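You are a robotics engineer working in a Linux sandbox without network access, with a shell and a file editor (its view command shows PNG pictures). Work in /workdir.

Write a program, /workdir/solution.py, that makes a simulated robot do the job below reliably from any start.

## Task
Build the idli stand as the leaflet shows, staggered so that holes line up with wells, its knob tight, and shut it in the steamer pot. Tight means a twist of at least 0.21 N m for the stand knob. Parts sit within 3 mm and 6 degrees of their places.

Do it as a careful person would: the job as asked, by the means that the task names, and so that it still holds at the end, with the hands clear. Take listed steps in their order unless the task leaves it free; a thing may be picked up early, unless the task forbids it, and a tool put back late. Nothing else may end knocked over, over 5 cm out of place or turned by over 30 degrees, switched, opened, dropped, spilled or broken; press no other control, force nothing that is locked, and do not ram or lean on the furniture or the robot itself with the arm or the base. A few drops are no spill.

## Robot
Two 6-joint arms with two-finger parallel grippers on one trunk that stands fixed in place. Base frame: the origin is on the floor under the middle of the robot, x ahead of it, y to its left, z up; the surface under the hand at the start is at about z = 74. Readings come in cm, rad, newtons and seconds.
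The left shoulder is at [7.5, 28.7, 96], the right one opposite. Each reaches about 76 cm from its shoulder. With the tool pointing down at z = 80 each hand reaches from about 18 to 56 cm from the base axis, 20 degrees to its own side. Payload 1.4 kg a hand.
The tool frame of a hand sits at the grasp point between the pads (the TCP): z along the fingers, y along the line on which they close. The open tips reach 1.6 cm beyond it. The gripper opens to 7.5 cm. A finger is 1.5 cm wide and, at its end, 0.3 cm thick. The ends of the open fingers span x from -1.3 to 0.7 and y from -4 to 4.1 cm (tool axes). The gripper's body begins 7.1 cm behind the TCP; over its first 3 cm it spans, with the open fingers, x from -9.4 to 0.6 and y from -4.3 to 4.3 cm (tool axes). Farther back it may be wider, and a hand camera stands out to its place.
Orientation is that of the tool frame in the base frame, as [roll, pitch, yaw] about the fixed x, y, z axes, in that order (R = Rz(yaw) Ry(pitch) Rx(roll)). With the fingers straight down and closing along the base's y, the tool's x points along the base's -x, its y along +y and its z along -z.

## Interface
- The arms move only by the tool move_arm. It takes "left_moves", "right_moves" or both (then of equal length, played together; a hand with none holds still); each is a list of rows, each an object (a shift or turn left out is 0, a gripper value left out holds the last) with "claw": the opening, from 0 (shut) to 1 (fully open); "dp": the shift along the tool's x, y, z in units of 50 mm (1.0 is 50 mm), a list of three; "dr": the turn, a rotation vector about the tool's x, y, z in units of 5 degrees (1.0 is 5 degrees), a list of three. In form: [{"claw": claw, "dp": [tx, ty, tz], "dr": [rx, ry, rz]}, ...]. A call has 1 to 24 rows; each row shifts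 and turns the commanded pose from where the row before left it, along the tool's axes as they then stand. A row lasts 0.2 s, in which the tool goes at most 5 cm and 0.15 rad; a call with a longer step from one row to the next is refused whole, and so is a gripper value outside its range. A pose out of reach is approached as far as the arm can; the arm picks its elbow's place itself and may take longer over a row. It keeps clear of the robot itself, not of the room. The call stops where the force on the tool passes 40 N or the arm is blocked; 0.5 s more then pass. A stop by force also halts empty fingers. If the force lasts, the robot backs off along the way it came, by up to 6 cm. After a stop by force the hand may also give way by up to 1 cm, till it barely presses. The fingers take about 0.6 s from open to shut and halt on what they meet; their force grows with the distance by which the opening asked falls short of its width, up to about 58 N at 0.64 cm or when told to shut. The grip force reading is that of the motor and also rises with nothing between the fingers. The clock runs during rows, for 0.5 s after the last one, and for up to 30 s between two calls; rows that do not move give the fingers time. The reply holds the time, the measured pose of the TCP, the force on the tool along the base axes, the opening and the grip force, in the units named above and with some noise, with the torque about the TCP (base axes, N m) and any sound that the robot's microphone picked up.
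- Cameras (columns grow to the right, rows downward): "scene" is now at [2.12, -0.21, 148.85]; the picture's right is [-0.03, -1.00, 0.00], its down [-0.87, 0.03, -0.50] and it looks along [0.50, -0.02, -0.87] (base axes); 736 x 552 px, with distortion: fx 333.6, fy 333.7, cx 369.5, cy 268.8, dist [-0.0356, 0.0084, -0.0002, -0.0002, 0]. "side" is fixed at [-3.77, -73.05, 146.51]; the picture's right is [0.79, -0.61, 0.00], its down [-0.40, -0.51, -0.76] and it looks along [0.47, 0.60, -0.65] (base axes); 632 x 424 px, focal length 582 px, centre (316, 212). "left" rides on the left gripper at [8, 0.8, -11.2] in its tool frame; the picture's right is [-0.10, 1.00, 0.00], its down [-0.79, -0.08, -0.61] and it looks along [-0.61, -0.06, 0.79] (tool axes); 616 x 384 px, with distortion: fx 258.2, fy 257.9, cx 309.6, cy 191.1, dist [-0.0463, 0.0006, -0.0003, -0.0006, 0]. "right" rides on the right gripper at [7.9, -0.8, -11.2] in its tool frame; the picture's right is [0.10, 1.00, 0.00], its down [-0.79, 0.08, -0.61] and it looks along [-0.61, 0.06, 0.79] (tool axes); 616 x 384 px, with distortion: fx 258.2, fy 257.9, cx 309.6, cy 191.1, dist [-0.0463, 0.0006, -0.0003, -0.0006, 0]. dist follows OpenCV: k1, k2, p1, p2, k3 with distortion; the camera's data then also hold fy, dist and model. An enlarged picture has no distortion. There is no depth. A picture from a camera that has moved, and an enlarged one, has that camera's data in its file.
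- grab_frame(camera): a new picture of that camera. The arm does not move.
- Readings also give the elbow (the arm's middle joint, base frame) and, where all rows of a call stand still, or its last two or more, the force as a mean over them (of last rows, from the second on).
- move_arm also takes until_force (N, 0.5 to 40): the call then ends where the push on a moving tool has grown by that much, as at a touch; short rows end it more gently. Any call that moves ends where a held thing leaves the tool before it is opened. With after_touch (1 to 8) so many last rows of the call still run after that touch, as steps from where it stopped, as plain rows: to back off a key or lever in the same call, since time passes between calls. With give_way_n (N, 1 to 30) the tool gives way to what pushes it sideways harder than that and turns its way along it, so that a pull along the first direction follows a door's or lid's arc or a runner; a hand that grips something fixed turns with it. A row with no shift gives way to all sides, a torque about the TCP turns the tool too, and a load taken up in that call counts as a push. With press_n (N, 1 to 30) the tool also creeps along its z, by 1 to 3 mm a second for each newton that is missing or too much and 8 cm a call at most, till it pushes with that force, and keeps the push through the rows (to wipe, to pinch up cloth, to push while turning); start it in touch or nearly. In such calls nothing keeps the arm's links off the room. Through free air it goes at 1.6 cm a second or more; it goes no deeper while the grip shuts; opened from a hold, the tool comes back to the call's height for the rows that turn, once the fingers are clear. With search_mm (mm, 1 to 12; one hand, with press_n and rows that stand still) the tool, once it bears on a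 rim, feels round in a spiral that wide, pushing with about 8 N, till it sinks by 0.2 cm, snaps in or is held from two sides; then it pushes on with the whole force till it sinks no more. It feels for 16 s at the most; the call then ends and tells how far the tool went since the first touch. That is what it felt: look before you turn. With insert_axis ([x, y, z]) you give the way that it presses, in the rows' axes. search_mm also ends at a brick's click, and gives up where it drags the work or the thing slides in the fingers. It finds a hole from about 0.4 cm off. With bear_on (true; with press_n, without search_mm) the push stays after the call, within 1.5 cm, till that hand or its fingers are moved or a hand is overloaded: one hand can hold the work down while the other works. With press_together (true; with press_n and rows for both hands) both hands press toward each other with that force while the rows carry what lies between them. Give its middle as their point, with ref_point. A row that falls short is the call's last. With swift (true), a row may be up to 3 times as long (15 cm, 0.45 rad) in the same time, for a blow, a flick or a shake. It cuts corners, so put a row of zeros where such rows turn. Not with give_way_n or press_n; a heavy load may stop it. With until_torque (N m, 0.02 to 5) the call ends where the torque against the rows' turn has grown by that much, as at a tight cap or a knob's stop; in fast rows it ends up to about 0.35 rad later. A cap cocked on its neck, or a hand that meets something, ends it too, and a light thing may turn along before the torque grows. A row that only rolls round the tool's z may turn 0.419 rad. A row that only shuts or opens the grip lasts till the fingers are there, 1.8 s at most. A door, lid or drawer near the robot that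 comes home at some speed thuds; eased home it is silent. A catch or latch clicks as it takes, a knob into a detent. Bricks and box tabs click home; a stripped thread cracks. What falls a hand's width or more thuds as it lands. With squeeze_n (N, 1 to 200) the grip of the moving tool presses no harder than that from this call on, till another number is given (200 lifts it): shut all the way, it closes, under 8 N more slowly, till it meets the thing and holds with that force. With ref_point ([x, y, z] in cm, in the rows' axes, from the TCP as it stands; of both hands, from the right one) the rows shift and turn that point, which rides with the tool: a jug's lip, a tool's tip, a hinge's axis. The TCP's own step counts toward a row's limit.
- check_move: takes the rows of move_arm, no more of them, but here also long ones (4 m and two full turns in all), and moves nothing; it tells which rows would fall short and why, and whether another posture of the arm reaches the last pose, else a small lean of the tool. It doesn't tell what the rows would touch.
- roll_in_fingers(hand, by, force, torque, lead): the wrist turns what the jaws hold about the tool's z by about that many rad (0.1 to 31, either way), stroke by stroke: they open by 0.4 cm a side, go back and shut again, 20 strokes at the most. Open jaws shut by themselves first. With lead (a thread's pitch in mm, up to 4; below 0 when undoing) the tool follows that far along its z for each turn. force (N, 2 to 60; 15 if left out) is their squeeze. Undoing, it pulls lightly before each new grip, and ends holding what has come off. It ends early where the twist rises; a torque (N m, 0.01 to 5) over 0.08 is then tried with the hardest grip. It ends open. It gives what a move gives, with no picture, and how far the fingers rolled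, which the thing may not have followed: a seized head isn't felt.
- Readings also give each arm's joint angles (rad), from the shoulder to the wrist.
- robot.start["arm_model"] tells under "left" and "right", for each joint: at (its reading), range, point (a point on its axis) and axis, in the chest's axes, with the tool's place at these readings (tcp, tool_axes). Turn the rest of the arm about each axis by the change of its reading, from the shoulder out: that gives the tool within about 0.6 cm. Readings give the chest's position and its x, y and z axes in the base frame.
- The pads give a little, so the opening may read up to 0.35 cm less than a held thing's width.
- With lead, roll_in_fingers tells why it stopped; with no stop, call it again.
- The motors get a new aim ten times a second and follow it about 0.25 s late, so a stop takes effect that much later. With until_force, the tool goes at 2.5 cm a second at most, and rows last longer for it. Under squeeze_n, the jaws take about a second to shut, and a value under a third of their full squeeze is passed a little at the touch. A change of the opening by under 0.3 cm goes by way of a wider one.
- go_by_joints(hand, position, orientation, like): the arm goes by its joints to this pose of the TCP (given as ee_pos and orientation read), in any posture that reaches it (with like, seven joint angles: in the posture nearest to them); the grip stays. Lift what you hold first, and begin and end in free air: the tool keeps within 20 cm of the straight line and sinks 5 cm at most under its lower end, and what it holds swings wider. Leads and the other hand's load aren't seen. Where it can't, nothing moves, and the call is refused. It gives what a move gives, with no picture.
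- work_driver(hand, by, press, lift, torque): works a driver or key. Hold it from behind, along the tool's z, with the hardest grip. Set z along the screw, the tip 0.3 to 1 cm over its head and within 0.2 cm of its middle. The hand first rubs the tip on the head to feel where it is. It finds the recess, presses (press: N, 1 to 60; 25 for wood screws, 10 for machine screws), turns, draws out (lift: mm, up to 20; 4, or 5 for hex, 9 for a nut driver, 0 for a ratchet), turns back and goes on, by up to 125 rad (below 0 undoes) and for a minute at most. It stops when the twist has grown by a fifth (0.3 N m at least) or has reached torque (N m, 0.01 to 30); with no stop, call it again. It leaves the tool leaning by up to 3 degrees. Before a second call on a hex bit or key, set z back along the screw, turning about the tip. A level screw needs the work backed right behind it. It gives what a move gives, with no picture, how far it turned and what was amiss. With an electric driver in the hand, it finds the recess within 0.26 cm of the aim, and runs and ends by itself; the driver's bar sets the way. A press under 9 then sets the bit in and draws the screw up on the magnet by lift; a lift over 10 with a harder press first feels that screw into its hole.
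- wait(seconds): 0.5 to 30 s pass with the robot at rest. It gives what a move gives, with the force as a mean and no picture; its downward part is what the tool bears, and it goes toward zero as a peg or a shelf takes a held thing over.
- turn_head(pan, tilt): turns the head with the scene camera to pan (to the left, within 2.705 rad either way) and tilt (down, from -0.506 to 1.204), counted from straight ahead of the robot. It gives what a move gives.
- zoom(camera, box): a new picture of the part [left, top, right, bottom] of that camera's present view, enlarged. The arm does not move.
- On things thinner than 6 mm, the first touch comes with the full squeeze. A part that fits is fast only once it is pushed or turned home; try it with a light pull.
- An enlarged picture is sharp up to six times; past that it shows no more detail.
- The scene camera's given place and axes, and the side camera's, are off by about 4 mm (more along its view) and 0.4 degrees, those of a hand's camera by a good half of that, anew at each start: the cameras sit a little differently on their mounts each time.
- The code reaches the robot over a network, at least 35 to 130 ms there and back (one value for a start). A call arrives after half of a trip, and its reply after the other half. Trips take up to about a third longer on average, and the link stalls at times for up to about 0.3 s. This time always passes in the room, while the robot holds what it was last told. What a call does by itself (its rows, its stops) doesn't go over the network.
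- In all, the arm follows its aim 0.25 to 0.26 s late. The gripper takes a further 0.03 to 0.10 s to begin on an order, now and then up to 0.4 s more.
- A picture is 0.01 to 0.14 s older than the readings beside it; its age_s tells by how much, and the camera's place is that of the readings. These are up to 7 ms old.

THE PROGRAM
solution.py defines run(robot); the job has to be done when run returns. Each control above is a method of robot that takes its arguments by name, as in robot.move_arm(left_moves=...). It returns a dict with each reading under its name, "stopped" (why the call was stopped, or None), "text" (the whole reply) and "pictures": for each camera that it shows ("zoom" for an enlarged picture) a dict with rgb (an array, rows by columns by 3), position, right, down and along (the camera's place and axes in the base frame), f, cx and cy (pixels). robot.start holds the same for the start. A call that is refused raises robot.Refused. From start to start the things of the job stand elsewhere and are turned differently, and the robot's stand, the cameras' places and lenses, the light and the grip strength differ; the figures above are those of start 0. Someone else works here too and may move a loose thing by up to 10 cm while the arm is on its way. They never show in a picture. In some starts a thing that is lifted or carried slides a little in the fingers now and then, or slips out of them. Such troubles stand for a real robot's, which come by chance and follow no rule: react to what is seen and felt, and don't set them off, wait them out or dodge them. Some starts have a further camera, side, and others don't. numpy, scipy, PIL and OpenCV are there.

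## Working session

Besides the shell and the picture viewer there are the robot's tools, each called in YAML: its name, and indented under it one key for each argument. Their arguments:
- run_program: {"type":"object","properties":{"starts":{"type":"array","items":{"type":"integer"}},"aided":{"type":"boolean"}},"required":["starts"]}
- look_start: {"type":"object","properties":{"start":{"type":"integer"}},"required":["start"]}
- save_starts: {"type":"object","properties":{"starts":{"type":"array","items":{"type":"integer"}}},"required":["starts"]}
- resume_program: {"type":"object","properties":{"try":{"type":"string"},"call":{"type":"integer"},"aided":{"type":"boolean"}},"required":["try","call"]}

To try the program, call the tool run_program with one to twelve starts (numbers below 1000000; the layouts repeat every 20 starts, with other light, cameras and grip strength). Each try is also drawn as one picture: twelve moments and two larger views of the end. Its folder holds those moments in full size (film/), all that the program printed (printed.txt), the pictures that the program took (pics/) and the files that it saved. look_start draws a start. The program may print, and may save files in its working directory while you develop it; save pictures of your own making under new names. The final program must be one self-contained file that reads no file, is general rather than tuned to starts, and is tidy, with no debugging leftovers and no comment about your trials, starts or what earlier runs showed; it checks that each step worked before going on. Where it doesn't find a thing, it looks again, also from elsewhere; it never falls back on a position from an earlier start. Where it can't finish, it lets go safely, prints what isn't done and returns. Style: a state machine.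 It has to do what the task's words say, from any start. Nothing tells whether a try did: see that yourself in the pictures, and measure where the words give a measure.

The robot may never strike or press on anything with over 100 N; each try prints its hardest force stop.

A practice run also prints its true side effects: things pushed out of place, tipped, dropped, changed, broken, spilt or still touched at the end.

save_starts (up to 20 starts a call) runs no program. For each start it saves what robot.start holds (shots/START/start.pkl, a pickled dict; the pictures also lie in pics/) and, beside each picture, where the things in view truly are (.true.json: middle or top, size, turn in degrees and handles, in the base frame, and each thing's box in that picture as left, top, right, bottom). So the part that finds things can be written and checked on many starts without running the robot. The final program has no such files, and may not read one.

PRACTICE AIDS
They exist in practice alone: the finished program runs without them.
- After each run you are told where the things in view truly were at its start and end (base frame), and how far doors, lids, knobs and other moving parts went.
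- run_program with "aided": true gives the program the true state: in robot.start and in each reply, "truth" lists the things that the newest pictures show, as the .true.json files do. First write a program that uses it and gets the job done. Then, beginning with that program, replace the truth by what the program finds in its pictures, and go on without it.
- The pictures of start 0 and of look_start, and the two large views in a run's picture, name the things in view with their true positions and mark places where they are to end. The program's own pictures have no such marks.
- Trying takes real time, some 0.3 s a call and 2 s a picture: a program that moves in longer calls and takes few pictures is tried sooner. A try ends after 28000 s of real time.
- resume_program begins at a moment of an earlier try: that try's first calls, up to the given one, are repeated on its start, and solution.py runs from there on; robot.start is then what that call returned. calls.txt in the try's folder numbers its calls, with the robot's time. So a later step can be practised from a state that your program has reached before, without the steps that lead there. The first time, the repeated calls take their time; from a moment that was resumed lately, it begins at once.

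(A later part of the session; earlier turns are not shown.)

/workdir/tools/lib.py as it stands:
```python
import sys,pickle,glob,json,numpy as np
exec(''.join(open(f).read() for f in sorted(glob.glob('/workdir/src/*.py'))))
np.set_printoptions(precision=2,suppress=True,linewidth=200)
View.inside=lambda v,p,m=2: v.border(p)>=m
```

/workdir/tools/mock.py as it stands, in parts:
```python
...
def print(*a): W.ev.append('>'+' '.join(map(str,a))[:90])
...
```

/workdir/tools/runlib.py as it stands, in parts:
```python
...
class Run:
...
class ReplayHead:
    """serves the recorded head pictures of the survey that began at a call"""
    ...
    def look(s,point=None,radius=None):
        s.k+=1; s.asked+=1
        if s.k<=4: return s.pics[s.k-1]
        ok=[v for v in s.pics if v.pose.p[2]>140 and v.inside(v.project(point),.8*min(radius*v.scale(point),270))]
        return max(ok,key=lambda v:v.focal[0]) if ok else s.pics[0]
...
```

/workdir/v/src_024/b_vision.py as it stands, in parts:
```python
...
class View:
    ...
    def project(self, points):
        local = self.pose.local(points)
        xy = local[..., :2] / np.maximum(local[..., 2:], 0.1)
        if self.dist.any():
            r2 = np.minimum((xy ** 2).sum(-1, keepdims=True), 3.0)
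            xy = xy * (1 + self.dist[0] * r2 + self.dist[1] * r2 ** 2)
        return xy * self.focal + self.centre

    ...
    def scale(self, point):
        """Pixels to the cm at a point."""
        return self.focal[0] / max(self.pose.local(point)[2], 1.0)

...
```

```bash
cd /workdir; cat tools/runlib.py; cat v/t6.py; cat src/b_vision.py; ls runs/024_start113/pics | sed -n 1,5p; grep -n "knob \[\|spacer \[" runs/024_start113/log.txt | grep -v sight | cut -c1-150
```

```text
exec(open('/workdir/tools/data.py').read())
import zlib,os
class Run:
    def __init__(s,name):
        s.d=f'/workdir/runs/{name}'; s.dev=pickle.loads(zlib.decompress(open(s.d+'/dev.pkl','rb').read())); s.fits=s.dev['fits']
        calls=[l.split() for l in open(s.d+'/calls.txt')]; pc=[int(c[0]) for c in calls if c[3] in('zoom','grab_frame')]
        files=sorted([f for f in os.listdir(s.d+'/pics') if f.endswith('.png') and not f.startswith('000')],key=lambda f:int(f.split('_')[0]))
        s.n=(len(pc),len(files)); s.files=dict(zip(pc[-len(files):] if s.dev['states'] and 'resumed' in name else pc,files))
    def view(s,f):
        p=s.d+'/pics/'+s.files[f['call']]; j=json.load(open(p[:-3]+'json')); j['rgb']=cv2.imread(p)[...,::-1]
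        return View(j,Pose(f['vp'],f['vR']))
    def at(s,call,tag=''): return [f for f in s.fits if f['call']==call and tag in f['tag']]
def fpose(f): return Pose(f['p'],f['R'])
def gpose(f): return Pose(f['gp'],f['gR'])
def show(run,call,k=1):
    F=run.at(call); v=run.view(F[0]); im=np.ascontiguousarray(np.clip(v.rgb,0,255).astype(np.uint8)); im=cv2.resize(im,None,fx=k,fy=k,interpolation=cv2.INTER_CUBIC); seen=set()
    for f in F:
        if f['tag'] in seen: continue
        seen.add(f['tag'])
        px=v.project(fpose(f).apply(HOLES)) if f['tag']=='holes' else eval(f['tag']).in_picture(v,fpose(f))[1]
        for x,y in px: cv2.circle(im,(int(round((x+.5)*k*8-4)),int(round((y+.5)*k*8-4))),12,(0,255,0) if len(seen)==1 else (255,0,0),-1,cv2.LINE_AA,3)
    return im[::-1,::-1] if v.pose.R[2,1]>0 else im
class ReplayHead:
    """serves the recorded head pictures of the survey that began at a call"""
    def __init__(s,run,call):
        st=run.dev['states'][call]; s.level=Pose(*st['level']); s.pics=[]; c=call+1
        while c in run.files and c<call+30:
            p=run.d+'/pics/'+run.files[c]; j=json.load(open(p[:-3]+'json')); j['rgb']=cv2.imread(p)[...,::-1]; s.pics.append(View(j,s.level@picture_pose(j))); c+=1
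        s.lens=View(run.dev['start']['pictures']['scene'],Pose(*st['lens'])); s.k=0; s.asked=0
    def look(s,point=None,radius=None):
        s.k+=1; s.asked+=1
        if s.k<=4: return s.pics[s.k-1]
        ok=[v for v in s.pics if v.pose.p[2]>140 and v.inside(v.project(point),.8*min(radius*v.scale(point),270))]
        return max(ok,key=lambda v:v.focal[0]) if ok else s.pics[0]
class Stub:
    def __init__(s,start): s.start=start
def replay(run,call):
    st=run.dev['states'][call]; job=Job(Stub(run.dev['start'])); P=lambda t:t and Pose(*t); K={k.name:k for k in (LYING_SPACER,SPACER,PLATE,KNOB,LID,STAND,BUILT_STAND)}
    job.head=ReplayHead(run,call); job.back,job.stagger=st['back'],P(st['stagger']); vars(job).update(st['flags']); job.uncalibrated=[]
    job.delivery=st['delivery'] and getattr(job,st['delivery'],None); job.taken=st['taken'] and Thing(K[st['taken'][0]],P(st['taken'][1]))
    for a,d in zip(job.arms,st['arms']):
        vars(a).update(d); a.aim,a.goal,a.reading=P(d['aim']),P(d['goal']),P(d['reading']); a.load=d['load'] and Thing(K[d['load'][0]],P(d['load'][1])); a.allows=lambda poses:True
    job.scene=Scene(job.head,job.back); job.scene.overviews=ReplayHead(run,min(run.dev["states"])).pics[:1]+job.scene.overviews; return job
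exec(open('/workdir/tools/runlib.py').read())
for n in sys.argv[1:]:
    R=Run(n); out=[]
    for c in R.dev['states']:
        try:
            j=replay(R,c); s=j.scene
            out.append('%d:t%d%s%s%s s%d%s%s'%(c,s.tiers,'S'*bool(s.top_spacer),'K'*bool(s.top_knob),'k'*bool(s.knob),len(s.spacers),'' if s.stand else ' nostand','' if s.lid else ' nolid'))
        except Exception as e: out.append('%d:%r'%(c,e))
    print(n,' | '.join(out),flush=True)
# ---------------------------------------------------------------- pictures

def picture_pose(picture):
    axes = np.column_stack([picture["right"], picture["down"], picture["along"]])
    return Pose(picture["position"], Rotation.from_matrix(axes).as_matrix())


class View:
    """A picture with its camera's pose in the world."""

    def __init__(self, picture, pose):
        self.pose = pose
        self.rgb = np.asarray(picture["rgb"], np.float32)
        self.size = np.array(self.rgb.shape[1::-1])
        self.focal = np.array([picture["f"], picture.get("fy", picture["f"])], float)
        self.centre = np.array([picture["cx"], picture["cy"]], float)
        self.dist = np.array(picture.get("dist", np.zeros(5)), float)

    def project(self, points):
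        local = self.pose.local(points)
        xy = local[..., :2] / np.maximum(local[..., 2:], 0.1)
        if self.dist.any():
            r2 = np.minimum((xy ** 2).sum(-1, keepdims=True), 3.0)
            xy = xy * (1 + self.dist[0] * r2 + self.dist[1] * r2 ** 2)
        return xy * self.focal + self.centre

    def border(self, pixels):
        """How far pixels lie inside the picture."""
        return np.minimum(pixels, self.size - pixels).min(-1)

    def scale(self, point):
        """Pixels to the cm at a point."""
        return self.focal[0] / max(self.pose.local(point)[2], 1.0)

    def sample(self, pixels, image=None):
        pixels = np.asarray(pixels, np.float32)
        return cv2.remap(self.rgb if image is None else image, pixels[..., 0], pixels[..., 1],
                         cv2.INTER_LINEAR, borderMode=cv2.BORDER_REPLICATE)

    def grey(self, points):
        return self.sample(self.project(points)[None])[0].mean(1)

    def darkness(self, point, inner, outer):
        """How much darker a level ring about a point is than a wider one, from 0 to 1."""
        inside, outside = (np.median(self.grey(point + ring(radius, 0, 24))) for radius in (inner, outer))
        return 1 - (inside + 5) / (outside + 5)

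    def dark_spots(self, point):
        """Middles of the dark spots on bright ground that would be under 1 cm wide at a point."""
        grey, width = self.rgb.mean(2), max(9, self.scale(point))
        kernel = cv2.getStructuringElement(cv2.MORPH_ELLIPSE, (int(width) | 1,) * 2)
        ground = cv2.morphologyEx(grey, cv2.MORPH_CLOSE, kernel)
        depth = ground - grey
        mask = (depth > 0.25 * ground) & (ground > 60)
        count, labels, stats, _ = cv2.connectedComponentsWithStats(mask.astype(np.uint8))
        rows, cols = np.nonzero(mask)
        label, weight = labels[rows, cols], depth[rows, cols]
        total = np.bincount(label, weight, count) + 1e-9
        middles = np.column_stack([np.bincount(label, weight * cols, count) / total,
                                   np.bincount(label, weight * rows, count) / total])
        w, h, area = stats[:, 2], stats[:, 3], stats[:, 4]
        return middles[(area >= 4) & (np.maximum(w, h) < width) & (area > 0.45 * w * h)]


def edge_field(rgb, floor=3.0):
    """Each pixel's edge as a complex number: up to 1 long, at twice the angle of its gradient."""
    soft = cv2.GaussianBlur(rgb, (0, 0), 0.8)
    dx, dy = cv2.Sobel(soft, -1, 1, 0, scale=0.125), cv2.Sobel(soft, -1, 0, 1, scale=0.125)
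    xx, yy, xy = ((a * b).sum(2) for a, b in ((dx, dx), (dy, dy), (dx, dy)))
    noise = floor * (0.3 + soft.mean(2) / 150)
    return (xx - yy + 2j * xy) / (xx + yy + 3 * noise ** 2)


def refine(view, pose, twist, points, targets, normals, noise, sigma):
    """Improves the twist of a frame so that its points fall on target pixels, along the normals."""
    for _ in range(3):
        moved = pose.nudged(twist)
        world = moved.apply(points)
        pixels = view.project(world)
        slope = np.column_stack([((view.project(world + 0.01 * axis) - pixels) * normals).sum(1) / 0.01
                                 for axis in np.eye(3)])
        jacobian = np.c_[slope, np.cross(world - moved.p, slope)] * sigma / noise
        miss = ((targets - pixels) * normals).sum(1) / noise
        weighted = jacobian.T / (1 + (miss / 2) ** 2)
        twist = twist + sigma * np.linalg.solve(weighted @ jacobian + np.eye(6), weighted @ miss - twist / sigma)
    return twist


def fit_spots(view, spots, pose, points, sigma, reach, rolls=(0.0,)):
    """Moves a frame till its points fall on spots in the picture.

    sigma holds the prior's six deviations, reach how many pixels the guess may be off and rolls
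    the turns of the picture to try. Returns the frame and the mask of the points that were matched.
    """
    scale = view.scale(pose.apply(points.mean(0)))
    best = pose, np.zeros(len(points), bool)
    if len(spots) < 6:
        return best
    tree, guess, leads = cKDTree(spots), view.project(pose.apply(points)), []
    for roll in rolls:
        rolled = (guess - guess.mean(0)) @ rot_z(roll)[:2, :2] + guess.mean(0)
        shifts = (spots[None] - rolled[:, None]).reshape(-1, 2)
        shifts = shifts[np.hypot(*shifts.T) < reach]
        if len(shifts):
            votes = cKDTree(shifts).query_ball_point(shifts, 0.35 * scale, return_length=True)
            for _ in range(3):
                shift = shifts[np.argmax(votes)]
                leads.append((votes.max(), rolled + shift))
                votes = np.where(np.hypot(*(shifts - shift).T) < 0.6 * scale, 0, votes)
    tight = max(1.2, 0.06 * scale)
    for _, pixels in sorted(leads, key=lambda lead: -lead[0])[:8]:
        twist = np.zeros(6)
        for gate in (0.45 * scale, 0.45 * scale, 0.4 * scale, 0.3 * scale, 0.15 * scale, tight):
            gap, nearest = tree.query(pixels)
            used = gap < gate
            if used.sum() < 5:
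                break
            twist = refine(view, pose, twist, points[used].repeat(2, 0), spots[nearest[used]].repeat(2, 0),
                           np.tile(np.eye(2), (used.sum(), 1)), 0.25 * gate, sigma)
            pixels = view.project(pose.nudged(twist).apply(points))
        else:
            used = tree.query(pixels)[0] < tight
            if used.sum() > best[1].sum():
                best = pose.nudged(twist), used
    return best


class Outline:
    """The edges that a round thing shows.

    An arc (radius, height, bulge, first, last) runs between two angles, in degrees from its point
    nearest the camera, on both sides; a bead's outline bulges out, or in, by the bead's radius.
    A wall (radius, low, high) gives the two upright edges of a cylinder. Or else bright discs
    (middle, radius) lie round the axis and tell how the thing is turned. grain is the finest detail
    that counts; turns are the changes of a guessed pose that a search tries.
    """

    def __init__(self, grain, arcs=(), walls=(), discs=(), turns=None):
        self.grain, self.arcs, self.walls, self.discs, self.turns = grain, arcs, walls, discs, turns or yawed([0])
        self.shows_yaw = bool(discs or turns)
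        self.middle = np.mean([arc[1] for arc in arcs] + [middle[2] for middle, _ in discs]) * UP

    def seen_from(self, eye):
        """Points on the edges and the edges' directions, for a camera at a point of the thing's frame."""
        points, tangents = [], []
        for radius, height, bulge, first, last in self.arcs:
            count = int(np.clip((last - first) * DEG * radius / (3 * self.grain), 3, 60))
            angles = (first + (last - first) * (np.arange(count) + 0.5) / count) * DEG
            angles = bearing(eye) + np.r_[angles, -angles]
            out = np.column_stack([np.cos(angles), np.sin(angles), 0 * angles])
            middle, along = radius * out + height * UP, np.cross(UP, out)
            across = np.cross(along, eye - middle) * np.sign(eye[2] - height)
            points.append(middle + bulge * across / np.linalg.norm(across, axis=1, keepdims=True))
            tangents.append(along)
        for radius, low, high in self.walls:
            heights = np.linspace(low, high, int(np.clip((high - low) / (3 * self.grain), 3, 30)))
            for side in (-1, 1):
                foot = radius * heading(bearing(eye) + side * np.arccos(min(radius / flat(eye), 1)))
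                points.append(foot + heights[:, None] * UP)
                tangents.append(np.tile(UP, (len(heights), 1)))
        for middle, radius in self.discs:
            points.append(middle + ring(radius, 0, 40))
            tangents.append(np.cross(UP, ring(1, 0, 40)))
        return np.vstack(points), np.vstack(tangents)

    def in_picture(self, view, pose):
        """The edges' points in the thing's frame, their pixels and their normals in the picture."""
        points, tangents = self.seen_from(pose.local(view.pose.p))
        pixels = view.project(pose.apply(points))
        along = view.project(pose.apply(points + 0.01 * tangents)) - pixels
        return points, pixels, along[:, ::-1] * [1, -1] / (np.linalg.norm(along, axis=1, keepdims=True) + 1e-9)

    def search(self, view, pose, reach):
        """The turned pose and the shift in the picture, up to a reach in cm, that lay the outline best on edges."""
        scale = view.scale(pose.apply(self.middle))
        shrink = max(self.grain * scale / 1.2, 1.0)
        span = int(reach * scale / shrink) + 1
        field = edge_field(cv2.resize(view.rgb, None, fx=1 / shrink, fy=1 / shrink, interpolation=cv2.INTER_AREA))
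        field = np.pad(field, 2 * span + 2)
        poses = [pose @ turn for turn in self.turns]
        totals = np.zeros((len(poses), 2 * span + 1, 2 * span + 1))
        for turned, total in zip(poses, totals):
            _, pixels, normals = self.in_picture(view, turned)
            corners = np.round((pixels + 0.5) / shrink - 0.5).astype(int) + span + 2
            for (x, y), slant in zip(corners, (normals @ [1, -1j]) ** 2):
                window = field[max(y, 0):y + 2 * span + 1, max(x, 0):x + 2 * span + 1]
                if window.shape == total.shape:
                    total += (window * slant).real
        offsets = np.moveaxis(np.mgrid[-span:span + 1, -span:span + 1][::-1], 0, -1)
        totals *= 1 - 0.15 * (offsets ** 2).sum(-1) / span ** 2
        best, row, column = np.unravel_index(np.argmax(totals), totals.shape)
        return poses[best], offsets[row, column] * shrink

    def fit(self, view, pose, sigma, reach):
        """Moves a pose till the outline lies on the picture's edges; also tells what share of it does."""
        grain = max(self.grain * view.scale(pose.apply(self.middle)), 1.2)
        sigma = sigma if self.shows_yaw else np.r_[sigma[:5], 1e-3]
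        soft = cv2.GaussianBlur(view.rgb, (0, 0), max(0.25 * grain, 0.7))
        (pose, shift), twist, share = self.search(view, pose, reach), np.zeros(6), 0.0
        for gate in np.array([7.0, 5.0, 3.0] * bool(self.discs) + [2.0, 2.0, 1.5, 1.0, 0.7, 0.5]) * grain:
            points, pixels, normals = self.in_picture(view, pose.nudged(twist))
            pixels, shift = pixels + shift, 0
            offsets, found = nearest_edges(view, soft, pixels, normals, gate, bool(self.discs))
            if found.sum() < 8:
                return pose, 0.0
            share = found.mean()
            twist = refine(view, pose, twist, points[found], (pixels + offsets[:, None] * normals)[found],
                           normals[found], 0.4 * gate, sigma)
        return pose.nudged(twist), share


class LyingOutline(Outline):
    """The edges of a sleeve that lies along the x axis of its frame, about the origin."""

    def __init__(self, grain, radius, length, turns):
        super().__init__(grain, [(radius, length / 2, 0, 0, 180), (radius, -length / 2, 0, 0, 85)],
                         [(radius, -0.45 * length, 0.45 * length)] * 2, turns=turns)

    def seen_from(self, eye):
        axes = rot_y(np.copysign(np.pi / 2, eye[0]))
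        return [vectors @ axes.T for vectors in super().seen_from(eye @ axes)]


def nearest_edges(view, image, pixels, normals, gate, rising):
    """For each pixel, how far along its normal a clear edge that runs its way lies, and whether one does.

    With rising, only edges count across which the picture gets brighter along the normal.
    """
    steps = np.linspace(-gate - 1.5, gate + 1.5, 31)
    line = pixels[:, None] + steps[:, None] * normals[:, None]

    def slope(direction):
        ahead, behind = (view.sample(line + sign * direction[:, None], image) for sign in (0.7, -0.7))
        return (ahead - behind) / (0.3 + (ahead + behind).mean(2, keepdims=True) / 300)

    across, along = slope(normals), slope(normals[:, ::-1] * [1, -1])
    across, along = np.linalg.norm(np.maximum(across, 0) if rising else across, axis=2), np.linalg.norm(along, axis=2)
    before, here, after = across[:, :-2], across[:, 1:-1], across[:, 2:]
    peaks = (here >= before) & (here > after) & (here > 4.0) & (along[:, 1:-1] < 0.55 * here)
    offsets = steps[1:-1] + (steps[1] - steps[0]) * (after - before) / np.maximum(4 * here - 2 * (before + after), 1e-6)
    merit = np.where(peaks & (np.abs(offsets) < gate), np.sqrt(here) * np.exp(-(offsets / (gate + 1)) ** 2), 0)
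    best = np.arange(len(pixels)), merit.argmax(1)
    return offsets[best], (merit[best] > 0) & (view.border(pixels) > gate + 2)


class Chart:
    """The table from straight above, put together from enlarged pictures taken from one place."""

    CORNER, CELL, SHAPE = np.array([10.0, -80.0]), 0.1, (900, 1400)

    def __init__(self, views):
        self.views, self.eye, self.fields = views, views[0].pose.p, {}
        self.rgb = np.zeros(self.SHAPE + (3,), np.float32)
        to_table = np.array([[0, self.CELL, self.CORNER[0]], [self.CELL, 0, self.CORNER[1]], [0, 0, TABLE]])
        for view in views:
            lens = np.array([[view.focal[0], 0, view.centre[0]], [0, view.focal[1], view.centre[1]], [0, 0, 1]])
            warp = lens @ view.pose.R.T @ (to_table - np.outer(self.eye, [0, 0, 1]))
            cv2.warpPerspective(view.rgb, warp, self.SHAPE[::-1], self.rgb,
                                cv2.INTER_LINEAR | cv2.WARP_INVERSE_MAP, cv2.BORDER_TRANSPARENT)

    def swell(self, height):
        """How much larger than life the chart shows what is at a height over the table."""
        return (self.eye[2] - TABLE) / (self.eye[2] - TABLE - height)

    def field(self, shrink):
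        if shrink not in self.fields:
            small = cv2.resize(self.rgb, None, fx=1 / shrink, fy=1 / shrink, interpolation=cv2.INTER_AREA)
            self.fields[shrink] = edge_field(small, 3.0 * np.sqrt(shrink))
        return self.fields[shrink]

    def rings(self, radii, height, shrink):
        """For each cell, how clearly level rings at a height show about it, from 0 to 1."""
        radii = np.array(radii) * self.swell(height) / (self.CELL * shrink)
        half = int(radii.max()) + 3
        rows, cols = np.mgrid[-half:half + 1, -half:half + 1]
        weight = sum(np.exp(-(np.hypot(rows, cols) - radius) ** 2 / 0.8) for radius in radii)
        kernel = weight / weight.sum() * np.exp(2j * np.arctan2(rows, cols))
        field = self.field(shrink)
        return sum(cv2.filter2D(part(field), -1, part(kernel), borderType=cv2.BORDER_CONSTANT)
                   for part in (np.real, np.imag))

    def peaks(self, score, height, least, apart):
        """Where the feet of the things stand that score best, with their scores."""
        shrink = self.SHAPE[0] / len(score)
        size = int(apart / (self.CELL * shrink)) | 1
        cells = np.argwhere((score > least) & (score == cv2.dilate(score, np.ones((size, size)))))
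        places = self.CORNER + ((cells + 0.5) * shrink - 0.5) * self.CELL
        places = self.eye[:2] + (places - self.eye[:2]) / self.swell(height)
        return sorted(((score[tuple(cell)], np.r_[place, TABLE]) for cell, place in zip(cells, places)),
                      key=lambda peak: -peak[0])

    def bare_table(self, seeds):
        """For every other cell, whether it shows the same even surface as most of a ring of seeds."""
        small = cv2.resize(self.rgb, None, fx=0.5, fy=0.5, interpolation=cv2.INTER_AREA)
        logs = np.log(cv2.GaussianBlur(small, (0, 0), 0.8) + 16)
        tones = np.dstack([logs.mean(2), 2 * (logs[..., 0] - logs[..., 2])])
        rough = np.linalg.norm(cv2.morphologyEx(tones, cv2.MORPH_GRADIENT, np.ones((3, 3))), axis=2)
        even = cv2.erode((rough < 0.17).astype(np.uint8), np.ones((3, 3)))
        labels = cv2.connectedComponents(even, connectivity=4)[1]
        keep = []
        for points in seeds:
            cells = np.clip((points[:, :2] - self.CORNER) / (2 * self.CELL), 0, np.array(even.shape) - 1).astype(int)
            keep.append(np.bincount(labels[cells[:, 0], cells[:, 1]], minlength=2)[1:].argmax() + 1)
        return np.isin(labels, keep)


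000_left.json
000_left.png
000_right.json
000_right.png
000_scene.json
6:       knob [ 26.36 -17.46  74.2 ] yaw 0 lean 0.0
7:       spacer [ 60.3  -10.63  74.2 ] yaw 0 lean 0.1
8:       spacer [ 37.77 -10.    74.2 ] yaw -0 lean 0.0
9:       spacer [33.27 -4.44 74.2 ] yaw -0 lean 0.0
50:       lying spacer [ 40.45 -43.72  74.97] yaw 44 lean 0.0
64:    lying spacer [ 40.44 -43.69  74.96] right [ 37.04 -21.77  74.36  65.18  39.96] -> set_aside
85:       spacer [ 35.33 -48.76  74.2 ] yaw 0 lean 0.0
87:    spacer [ 61.08 -10.62  74.2 ] right [ 58.41  19.36  75.3  -59.98  47.08] -> thread
148:    spacer [33.84 -4.39 74.2 ] right [37.86 42.6  75.3  -0.   47.  ] -> thread
210:    spacer [ 35.33 -48.76  74.2 ] right [ 34.75 -32.59  75.3   -0.    40.  ] -> thread
291:       knob [37.81 -9.9  74.2 ] yaw 0 lean 0.0
292:       lying spacer [ 27.81 -17.55  74.96] yaw 60 lean 0.0
294:    lying spacer [ 27.81 -17.55  74.96] right [24.98 29.52 74.36 30.31 32.99] -> set_aside
```

```bash
cd /workdir; cat tools/data.py; cat > v/aa1.py <<'E'
exec(open('/workdir/tools/runlib.py').read())
R=Run('024_start113')
ims=[]
for c in (75,335,382):
    H=ReplayHead(R,c); print(c,len(H.pics))
    row=[]
    for p in ([26.4,-17.5,75.5],[37.8,-10,75.5]):
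        v=H.look(np.array(p),3.5); v=H.look(np.array(p),3.5);v=H.look(np.array(p),3.5);v=H.look(np.array(p),3.5);v=H.look(np.array(p),3.5)
        px=v.project(np.array(p)); s=v.scale(np.array(p))*5
        M=np.array([[300/(2*s),0,150-px[0]*300/(2*s)],[0,300/(2*s),150-px[1]*300/(2*s)]])
        row.append(cv2.warpAffine(v.rgb,M,(300,300)).astype(np.uint8))
    ims.append(np.vstack(row))
cv2.imwrite('/workdir/v/aa1.png',np.hstack(ims)[...,::-1])
E
python3 v/aa1.py
```

```text
exec(open('/workdir/tools/lib.py').read())
STARTS=[20,21,23,25,26,28,32,35]
def load(s): return pickle.load(open(f'/workdir/runs/017_start{s}/data.pkl','rb'))
def view_of(d,by=None):
    rgb=cv2.imdecode(d['png'],1) if 'png' in d else d['rgb']
    pose=Pose(d['p'],d['R'])
    return View(dict(rgb=rgb,f=d['f'],fy=d['fy'],cx=d['cx'],cy=d['cy'],dist=d['dist']),pose if by is None else by@pose)
def level_of(D):
    l=[d for d in D if d['tag']=='level'][0]; return Pose(l['p'],l['R'])
def sheet(ims,cols,w,out,labels=None):
    o=[]
    for i,im in enumerate(ims):
        im=np.clip(im,0,255).astype(np.uint8)
        if im.ndim==2: im=np.dstack([im]*3)
        s=w/im.shape[1]; im=cv2.resize(np.ascontiguousarray(im[...,::-1]),(w,int(im.shape[0]*s)),interpolation=cv2.INTER_AREA if s<1 else cv2.INTER_CUBIC)
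        if labels: cv2.putText(im,str(labels[i]),(4,16),0,0.5,(0,255,255),1)
        o.append(im)
    rows=[]
    for i in range(0,len(o),cols):
        g=o[i:i+cols]; h=max(a.shape[0] for a in g); R=np.zeros((h,w*cols,3),np.uint8)
        for j,a in enumerate(g): R[:a.shape[0],j*w:j*w+w]=a
        rows.append(R)
    cv2.imwrite(out,np.vstack(rows))
def draw(v,outline,pose,im=None,col=(0,255,0),k=1):
    im=v.rgb.copy() if im is None else im
    for x,y in outline.in_picture(v,pose)[1]: cv2.circle(im,(int(round((x+.5)*k*8-4)),int(round((y+.5)*k*8-4))),10,col,-1,cv2.LINE_AA,3)
    return im
def crop(v,outline,poses,pad=1.25):
    px=outline.in_picture(v,poses[-1])[1]; c=(px.min(0)+px.max(0))/2; h=(px.max(0)-px.min(0)).max()/2*pad; k=480/(2*h)
    M=np.array([[k,0,240-k*c[0]],[0,k,240-k*c[1]]]); im=cv2.warpAffine(v.rgb,M,(480,480),flags=cv2.INTER_CUBIC)
    im=np.clip(im,0,255).astype(np.uint8)
    for pose,col in zip(poses[::-1],[(0,255,0),(255,0,255)]):
        for x,y in outline.in_picture(v,pose)[1]@M[:,:2].T+M[:,2]: cv2.circle(im,(int(round(x*8)),int(round(y*8))),9,col,-1,cv2.LINE_AA,3)
    return im[::-1,::-1] if v.pose.R[2,1]>0 else im
def best_level(s): return Pose(*pickle.load(open('/workdir/v/levels.pkl','rb'))[s])
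def scatter(x,y,xl,yl,title='',col=None,size=(300,300)):
    im=np.full((size[1],size[0],3),255,np.uint8); X=lambda v:int((v-xl[0])/(xl[1]-xl[0])*size[0]); Y=lambda v:int((yl[1]-v)/(yl[1]-yl[0])*size[1])
    cv2.line(im,(X(0),0),(X(0),size[1]),(180,)*3); cv2.line(im,(0,Y(0)),(size[0],Y(0)),(180,)*3); cv2.rectangle(im,(0,0),(size[0]-1,size[1]-1),(0,0,0))
    for i,(a,b) in enumerate(zip(x,y)): cv2.circle(im,(X(a),Y(b)),2,(0,0,200) if col is None else col[i],-1)
    cv2.putText(im,f'{title} y{yl}',(4,14),0,0.45,(0,0,0),1); return im
75 18
335 13
382 11
```

View /workdir/v/aa1.png

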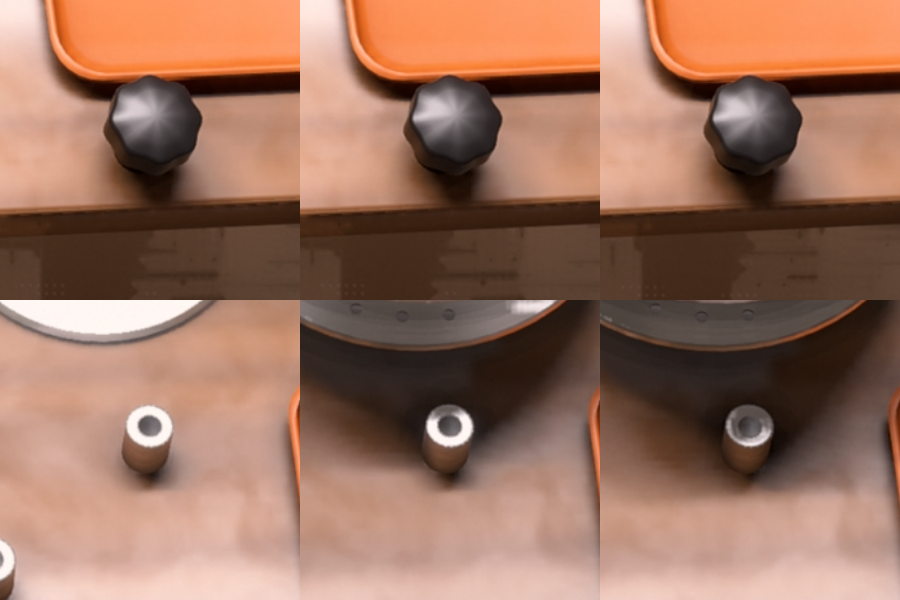

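```bash
cd /workdir; for s in 102 107 115 104 110 119 133 112; do echo "#### $s"; grep -n "^== \(recover\|search\|give_up\|finish\|set_aside\|restagger\|draw_near\)\|DROP\|CLEAR\|slip_on False\|fallen\|END\|  !\|REFUSED" runs/024_start$s/log.txt | cut -c1-170; done
```

```text
#### 102
172:    DROP spacer row 19 of 19 [ 48.22 -13.96  92.49]
173:  ! 244 move_arm None ['heard: thud, thud']
174:== recover call 244 t 287 real 842 cpu 42 dropped on purpose
192:== set_aside call 273 t 319 real 911 cpu 46
303:== recover call 401 t 487 real 1224 cpu 56 the plate is not where it was
599:    DROP lid row 12 of 18 [ 40.58 -46.87  94.71]
600:== recover call 651 t 941 real 2386 cpu 73 dropped on purpose
607:== search call 675 t 945 real 2451 cpu 85
632:== recover call 727 t 1036 real 2576 cpu 91 the next part can't be found or reached
637:== search call 750 t 1036 real 2634 cpu 103
652:END call 781 t 1102 real 2709 cpu 106
#### 107
84:    DROP plate row 19 of 19 [52.93 -3.27 93.5 ]
85:== recover call 126 t 143 real 539 cpu 28 dropped on purpose
95:== recover call 149 t 175 real 606 cpu 39 the plate is not where it was
101:    CLEAR STAND tiers 0
112:== set_aside call 176 t 221 real 692 cpu 53
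126:== search call 202 t 240 real 773 cpu 65
139:== recover call 257 t 337 real 896 cpu 71 the next part can't be found or reached
144:    fallen? [('plate', '[48.53 11.28 75.62] yaw -53 lean 14.8')]
145:== search call 271 t 337 real 932 cpu 81
159:== recover call 325 t 425 real 1050 cpu 86 the next part can't be found or reached
160:== give_up call 325 t 425 real 1050 cpu 86
161:END call 325 t 425 real 1050 cpu 86
#### 115
129:    CLEAR STAND tiers 1
140:== set_aside call 185 t 201 real 687 cpu 39
166:    DROP plate row 19 of 19 [ 43.13 -10.73  93.61]
167:== recover call 217 t 247 real 778 cpu 43 dropped on purpose
257:    slip_on False [ 0.39 -0.32  0.07]
329:    slip_on False [ 0.07  0.02 -0.39]
344:  ! 383 move_arm None ['heard: thud']
355:== recover call 397 t 494 real 1256 cpu 59 the knob is not where it was
366:== recover call 413 t 514 real 1293 cpu 61 the knob is not where it was
419:== set_aside call 469 t 582 real 1431 cpu 66
432:== search call 485 t 599 real 1467 cpu 68
448:== search call 519 t 653 real 1552 cpu 72
473:== recover call 569 t 724 real 1692 cpu 78 the next part can't be found or reached
478:== search call 577 t 724 real 1714 cpu 80
503:== recover call 635 t 800 real 1890 cpu 87 the next part can't be found or reached
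508:== search call 643 t 800 real 1910 cpu 88
524:== search call 679 t 854 real 2021 cpu 93
549:== recover call 729 t 921 real 2157 cpu 98 the next part can't be found or reached
550:== give_up call 729 t 921 real 2157 cpu 98
551:END call 729 t 921 real 2157 cpu 98
#### 104
51:== set_aside call 110 t 99 real 336 cpu 17
75:    DROP spacer row 2 of 13 [55.79 -4.34 77.64]
76:== recover call 141 t 136 real 437 cpu 22 dropped on purpose
94:    DROP spacer row 2 of 13 [55.86 -4.43 77.58]
95:== recover call 170 t 174 real 633 cpu 37 dropped on purpose
338:    slip_on False [ 0.24 -0.04 -0.39]
644:== finish call 669 t 989 real 2524 cpu 80
645:END call 669 t 989 real 2524 cpu 80
#### 110
326:== draw_near call 378 t 450 real 1196 cpu 54
442:== recover call 459 t 668 real 1750 cpu 59 the stand is not where it was
537:    DROP lid row 17 of 18 [ 54.1  -28.05  95.06]
538:== recover call 556 t 823 real 2175 cpu 67 dropped on purpose
544:    fallen? [('lid', '[ 54.17 -28.03  89.2 ] yaw 0 lean 8.3')]
595:== finish call 635 t 901 real 2390 cpu 80
596:END call 635 t 901 real 2390 cpu 80
#### 119
52:== set_aside call 117 t 96 real 342 cpu 17
230:    DROP plate row 3 of 16 [48.86 11.48 80.59]
231:== recover call 311 t 350 real 1001 cpu 54 dropped on purpose
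259:    slip_on False [ 0.16 -0.23 -0.17]
269:    slip_on False [ 0.18 -0.48 -0.18]
332:    DROP plate row 18 of 25 [41.68  4.99 93.6 ]
333:  ! 407 move_arm None ['heard: thud']
334:== recover call 407 t 479 real 1242 cpu 62 dropped on purpose
341:    fallen? [('plate', '[41.6   4.78 77.32] yaw 21 lean 23.2')]
346:== recover call 422 t 503 real 1288 cpu 71 the stand is not where it was
353:    fallen? [('plate', '[41.6   4.78 77.31] yaw 21 lean 23.1')]
364:== set_aside call 443 t 537 real 1350 cpu 80
379:    fallen? [('plate', '[41.82  4.18 75.67] yaw 13 lean 5.6')]
432:    slip_on False [ 0.33  0.17 -0.23]
442:    slip_on False [ 0.34  0.07 -0.19]
473:== draw_near call 536 t 665 real 1620 cpu 87
689:== finish call 718 t 1007 real 2603 cpu 100
690:END call 718 t 1007 real 2603 cpu 100
#### 133
51:== set_aside call 121 t 94 real 351 cpu 17
67:== recover call 149 t 137 real 593 cpu 36 the lying spacer is not where it was
84:== set_aside call 176 t 162 real 637 cpu 39
127:    CLEAR STAND tiers 0
138:== set_aside call 242 t 228 real 764 cpu 45
203:    slip_on False [ 0.21  0.23 -0.17]
213:    slip_on False [ 0.28  0.07 -0.37]
223:    slip_on False [ 0.53  0.35 -0.06]
326:    slip_on False [ 0.2  -0.11 -0.35]
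450:== draw_near call 544 t 539 real 1356 cpu 71
721:== finish call 785 t 886 real 2367 cpu 87
722:END call 785 t 886 real 2367 cpu 87
#### 112
51:== set_aside call 126 t 99 real 368 cpu 18
84:    slip_on False [ 0.41 -0.38  0.15]
```

```bash
cd /workdir; cat src/a_core.py | sed -n 1,60p; cat src/d_arm.py
```

```text
"""Builds an idli stand as its leaflet shows and shuts it in the steamer pot.

Lengths are in cm and angles in rad. The world frame is the robot's base frame as the head
camera sees it, levelled on the plates that lie on the tray.
"""
import contextlib
import itertools
import time

import cv2
import numpy as np
from scipy.optimize import least_squares
from scipy.spatial import cKDTree
from scipy.spatial.transform import Rotation

UP = np.array([0.0, 0.0, 1.0])
DEG = np.pi / 180
TABLE = 74.0
TRAY_FLOOR = 0.4


class Trouble(Exception):
    """A step did not work; the state machine looks again and may try it anew."""


# ---------------------------------------------------------------- geometry

def rot_x(a):
    c, s = np.cos(a), np.sin(a)
    return np.array([[1.0, 0, 0], [0, c, -s], [0, s, c]])


def rot_y(a):
    c, s = np.cos(a), np.sin(a)
    return np.array([[c, 0, s], [0, 1.0, 0], [-s, 0, c]])


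def rot_z(a):
    c, s = np.cos(a), np.sin(a)
    return np.array([[c, -s, 0], [s, c, 0], [0, 0, 1.0]])


def from_rotvec(v):
    return cv2.Rodrigues(np.asarray(v, float))[0]


def to_rotvec(m):
    return Rotation.from_matrix(m).as_rotvec()


def wrap(a, period=2 * np.pi):
    return (a + period / 2) % period - period / 2


def flat(v):
    """Length of the level part of a vector."""
    v = np.asarray(v)
    return np.hypot(v[..., 0], v[..., 1])


# ---------------------------------------------------------------- the arms

FULL_OPENING = 7.5
STIFFNESS = np.array([8000, 8000, 8000, 1000, 1000, 1000])  # N cm to the rad
STICTION = np.array([2.5, 5.5, 3.5, 4.3, 3.8, 3.5]) / 1000  # how far friction keeps a joint behind its command
TIP = np.array([0.7, 0.0, 1.6])  # between the fingers' foremost corners, in the TCP's frame

# Joint offsets, base shift, camera shift, camera turn and the give of four joints under gravity.
ERROR_MEAN = np.r_[np.zeros(15), np.array([0.2, 0.3, 0.5, 0.1]) * DEG]
ERROR_SIGMA = np.r_[np.array([0.7, 1, 1, 4, 3, 4]) * DEG, 1.5, 1, 1, [0.3] * 3,
                    [0.3 * DEG] * 3, np.array([0.2, 0.5, 0.4, 0.3]) * DEG]


class Arm:
    """One arm with its gripper and camera. Poses given to it are those of the fingers' tip.

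    load is the thing that it holds, with its pose in the tip's frame; way_out is the pose to which
    it has to withdraw before it may go anywhere else.
    """

    def __init__(self, robot, side):
        self.robot, self.side = robot, side
        start = robot.start
        axis = start["arm_model"][side]["point"][0]
        self.base = np.array([axis[0], axis[1], 0.0]) + start["chest position"]
        self.error = ERROR_MEAN.copy()
        self.take_readings(start)
        self.aim, self.goal = self.reading, self.pose
        self.trim = np.zeros(6)
        self.weight = 0.0
        self.load = self.way_out = None
        self.parked = self.adrift = self.shaking = False
        self.mount = self.reading.inverse() @ picture_pose(start["pictures"][side])
        self.lens = View(start["pictures"][side], Pose(np.zeros(3)))

    def take_readings(self, reply):
        turn = Rotation.from_euler("xyz", reply[self.side + "_orientation"])
        self.reading = Pose(reply[self.side + "_ee_pos"], turn.as_matrix())
        self.opening = reply[self.side + "_gripper_width"]
        self.angles = list(reply[self.side + "_joint angles"])
        self.torque = np.array(reply[self.side + "_wrist_torque"])
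        self.stopped = reply["stopped"] or ("out of reach" if "out of reach" in reply["text"] else None)

    # From the motors' readings to true poses and back.

    @staticmethod
    def joint_errors(q, error):
        fore = q[1] + q[2]
        hand = np.sin(fore + q[3]) * np.cos(q[4])
        elbow = 0.98 * np.sin(fore) - 0.24 * np.cos(fore) + 0.3 * hand
        loads = np.array([1.3 * np.sin(q[1]) + elbow, elbow, hand, np.sin(q[4])])
        return error[:6] + np.r_[0, loads * error[15:], 0]

    def true_tcp(self, reading, error):
        q = arm_joints(self.base, reading)
        return arm_frames(self.base + error[6:9], q + self.joint_errors(q, error))[-1]

    def true_mount(self, error):
        return self.mount.nudged(error[9:15])

    def camera_pose(self, reading, error):
        return self.true_tcp(reading, error) @ self.true_mount(error)

    def joints_for(self, pose):
        """The motors' angles that bring the tip to a pose."""
        q = arm_joints(self.base + self.error[6:9], pose @ Pose(-TIP))
        return q - self.joint_errors(q - self.error[:6], self.error)

    def margin(self, pose):
        """How far the nearest joint stays from its end at a pose; below 0 out of reach."""
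        q = self.joints_for(pose)
        return min((q - JOINT_LOW).min(), (JOINT_HIGH - q).min())

    @property
    def pose(self):
        return self.true_tcp(self.reading, self.error) @ Pose(TIP)

    @property
    def eye(self):
        """The camera's pose in the tip's frame."""
        return Pose(-TIP) @ self.true_mount(self.error)

    # Moving.

    def aim_for(self, pose, weight, ways=0.0):
        """The command for a pose, led by what the soft joints give to a weight and to friction.

        ways tells for each joint, from -1 to 1, which way it is turning.
        """
        q = self.joints_for(pose.nudged(self.trim))
        shoulder, elbow, pitch, wrist, tcp = arm_frames(self.base, q)
        hinges = [(shoulder, 1), (elbow, 1), (pitch, 1), (pitch, 0), (wrist, 2)]
        lift = [np.cross(frame.R[:, axis], tcp.apply(TIP) - frame.p)[2] for frame, axis in hinges]
        return arm_frames(self.base, q + ways * STICTION + weight * np.r_[0, lift] / STIFFNESS)[-1]

    def rows_through(self, aims):
        steps = [last.inverse() @ aim for last, aim in zip([self.aim] + aims, aims)]
        return [{"dp": (step.p / 5).tolist(), "dr": (to_rotvec(step.R) / (5 * DEG)).tolist()} for step in steps]

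    def allows(self, poses):
        """Asks the robot whether the arm can pass through the poses."""
        rows = self.rows_through([self.aim_for(pose, self.weight) for pose in poses[::-len(poses) // 20][::-1]])
        return "fall short" not in self.robot.check_move(**{self.side + "_moves": rows})["text"]

    def send(self, rows, **options):
        self.take_readings(self.robot.move_arm(**{self.side + "_moves": rows}, **options))
        self.parked, self.shaking = False, True
        lost = self.load if self.load and self.opening < max(self.load.kind.width - 0.9, 0.15) else None
        if lost:
            self.load, self.weight = None, 0.0
        if self.stopped:
            self.goal, self.trim, self.weight, self.adrift = self.pose, np.zeros(6), max(self.weight, 0.0), True
            self.aim = self.aim_for(self.goal, self.weight)
        if lost:
            raise Trouble(f"the {lost.kind.name} has slipped out of the fingers")
        if self.stopped and "until_torque" not in options:
            raise Trouble(f"the {self.side} arm was stopped: {self.stopped}")

    def realign(self):
        """After a stop the robot's own aim is not known; in free air this sets it anew."""
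        angles = Rotation.from_matrix(self.aim.R).as_euler("xyz")
        self.take_readings(self.robot.go_by_joints(hand=self.side, position=self.aim.p.tolist(),
                                                   orientation=angles.tolist(), like=self.angles))
        self.adrift = False

    def follow(self, poses, opening=None, stride=4.8, **options):
        """Passes through the poses, one to a row, or in more rows where the command's step exceeds the stride."""
        aims, angles, ways = [], arm_joints(self.base, self.reading), np.zeros(6)
        for pose in poses:
            before, angles = angles, self.joints_for(pose)
            ways = np.clip(ways + (angles - before) / 0.002, -1, 1)
            last = aims[-1] if aims else self.aim
            twist = self.aim_for(pose, self.weight, ways).twist_from(last)
            count = int(max(np.linalg.norm(twist[:3]) / stride, np.linalg.norm(twist[3:]) / 0.145)) + 1
            aims += [last.nudged(twist * (k + 1) / count) for k in range(count)]
        self.goal = poses[-1]
        for first in range(0, len(aims), 24):
            rows = self.rows_through(aims[first:first + 24])
            self.aim = aims[first:first + 24][-1]
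            if opening is not None:
                rows[0]["claw"] = opening / FULL_OPENING
            self.send(rows, **options)
            if self.stopped:
                return

    def slide(self, to, speed=8.0, **options):
        """Goes straight to a pose, at a speed in cm a second."""
        twist = to.twist_from(self.goal)
        length = max(np.linalg.norm(twist[:3]), 25 * np.linalg.norm(twist[3:]))
        count = int(length / (0.2 * speed)) + 1
        self.follow([self.goal.nudged(twist * (k + 1) / count) for k in range(count)], **options)

    @property
    def lag(self):
        """The twist from where the tip is to where it should be."""
        return self.goal.twist_from(self.pose)

    def turn_about(self, point, angle, step=8 * DEG, **options):
        """Swings the hand about the upright through a point."""
        angles = np.linspace(0, angle, int(abs(angle) / step) + 2)[1:]
        self.follow([Pose(point, rot_z(a)) @ self.goal.shifted(-point) for a in angles], **options)

    def settle(self, within=0.07, tries=4):
        """In free air, leads the command by what the joints fall short, till the tip is at its goal."""
        for _ in range(tries):
            miss = np.linalg.norm(self.lag[:3] * [1, 1, 0.5])
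            if miss < within:
                break
            if miss > 2.5:
                raise Trouble(f"something holds the {self.side} arm back")
            self.trim = self.trim + (0.5 if miss < 0.25 else 0.9) * self.lag
            self.follow([self.goal] * 2)

    def sink(self, pose, heights, axis=UP):
        """Comes down through some heights over a pose, in free air up to the last, learning from each step."""
        for height in heights:
            self.trim = self.trim + np.clip(0.4 * self.lag, -0.5, 0.5)
            self.slide(pose.shifted(height * axis), 5)

    def bear(self, weight):
        """Takes up a weight in newtons where the hand is; below 0 it presses down."""
        for step in np.linspace(self.weight, weight, int(np.ceil(abs(weight - self.weight) / 7.5)) + 1)[1:]:
            slight, self.weight = abs(step - self.weight) < 0.5, step
            if not slight:
                self.follow([self.goal], stride=0.8)

    def most_press(self, pose):
        """The hardest push at a pose whose command lies near enough not to be taken for a blocked arm."""
        slack = self.aim_for(pose, 0.0).p - self.aim_for(pose, -20.0).p
        return 20.0 * 10.5 / np.linalg.norm(slack)

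    def grip(self, opening, **options):
        self.send([{"claw": opening / FULL_OPENING}, {}], **options)

    def release(self, opening):
        """Opens the fingers, if need be again after a stop."""
        self.load, self.weight = None, 0.0
        for _ in range(3):
            with contextlib.suppress(Trouble):
                self.follow([self.goal] * 3, opening)
            if self.opening > opening - 0.5:
                return
        raise Trouble(f"the {self.side} fingers don't open")

    @property
    def load_pose(self):
        return self.pose @ self.load.pose

    def tip_for(self, pose):
        """The tip's pose that brings the load to a pose."""
        return pose @ self.load.pose.inverse()

    # Looking.

    def look(self, point, radius):
        """An enlarged view of a ball about a point, taken once the hand has come to rest."""
        if self.shaking:
            time.sleep(0.3)
            self.shaking = False
        self.lens.pose = self.camera_pose(self.reading, self.error)
        picture = take_picture(self.robot, self.side, self.lens, point, radius)
        self.reading = picture_pose(picture) @ self.mount.inverse()
        return View(picture, self.camera_pose(self.reading, self.error))

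    def calibrate(self, sightings):
        """Fits the arm's errors to pairs of a reading and the camera's true pose."""
        noise = np.r_[[0.1] * 3, [0.15 * DEG] * 3]

        def misfit(error):
            misses = [self.camera_pose(reading, error).twist_from(seen) / noise for reading, seen in sightings]
            return np.r_[np.concatenate(misses), (error - ERROR_MEAN) / ERROR_SIGMA]

        fit = least_squares(misfit, self.error, x_scale=ERROR_SIGMA, loss="soft_l1", f_scale=2.0)
        self.error = fit.x
        self.goal = self.true_tcp(self.aim, self.error) @ Pose(TIP)
        return np.abs(fit.fun[:6 * len(sightings)]).reshape(-1, 6).max(1)


def take_picture(robot, camera, lens, point=None, radius=None):
    if point is None:
        return robot.grab_frame(camera=camera)["pictures"][camera]
    half = np.clip(radius * lens.scale(point), lens.size[1] / 12, lens.size[1] / 2) * lens.size / lens.size[1]
    middle = np.clip(lens.project(point), half, lens.size - half)
    box = np.r_[middle - half, middle + half]
    return robot.zoom(camera=camera, box=[int(round(v)) for v in box])["pictures"]["zoom"]


class Head:
    """The scene camera; level is the correction that its given pose needs."""

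    def __init__(self, robot):
        self.robot = robot
        self.level = Pose(np.zeros(3))
        self.lens = View(robot.start["pictures"]["scene"], picture_pose(robot.start["pictures"]["scene"]))

    def look(self, point=None, radius=None):
        picture = take_picture(self.robot, "scene", self.lens, point, radius)
        view = View(picture, self.level @ picture_pose(picture))
        if point is None:
            self.lens = view
        return view

    def correct(self, by):
        self.level = by @ self.level
        self.lens.pose = by @ self.lens.pose
```

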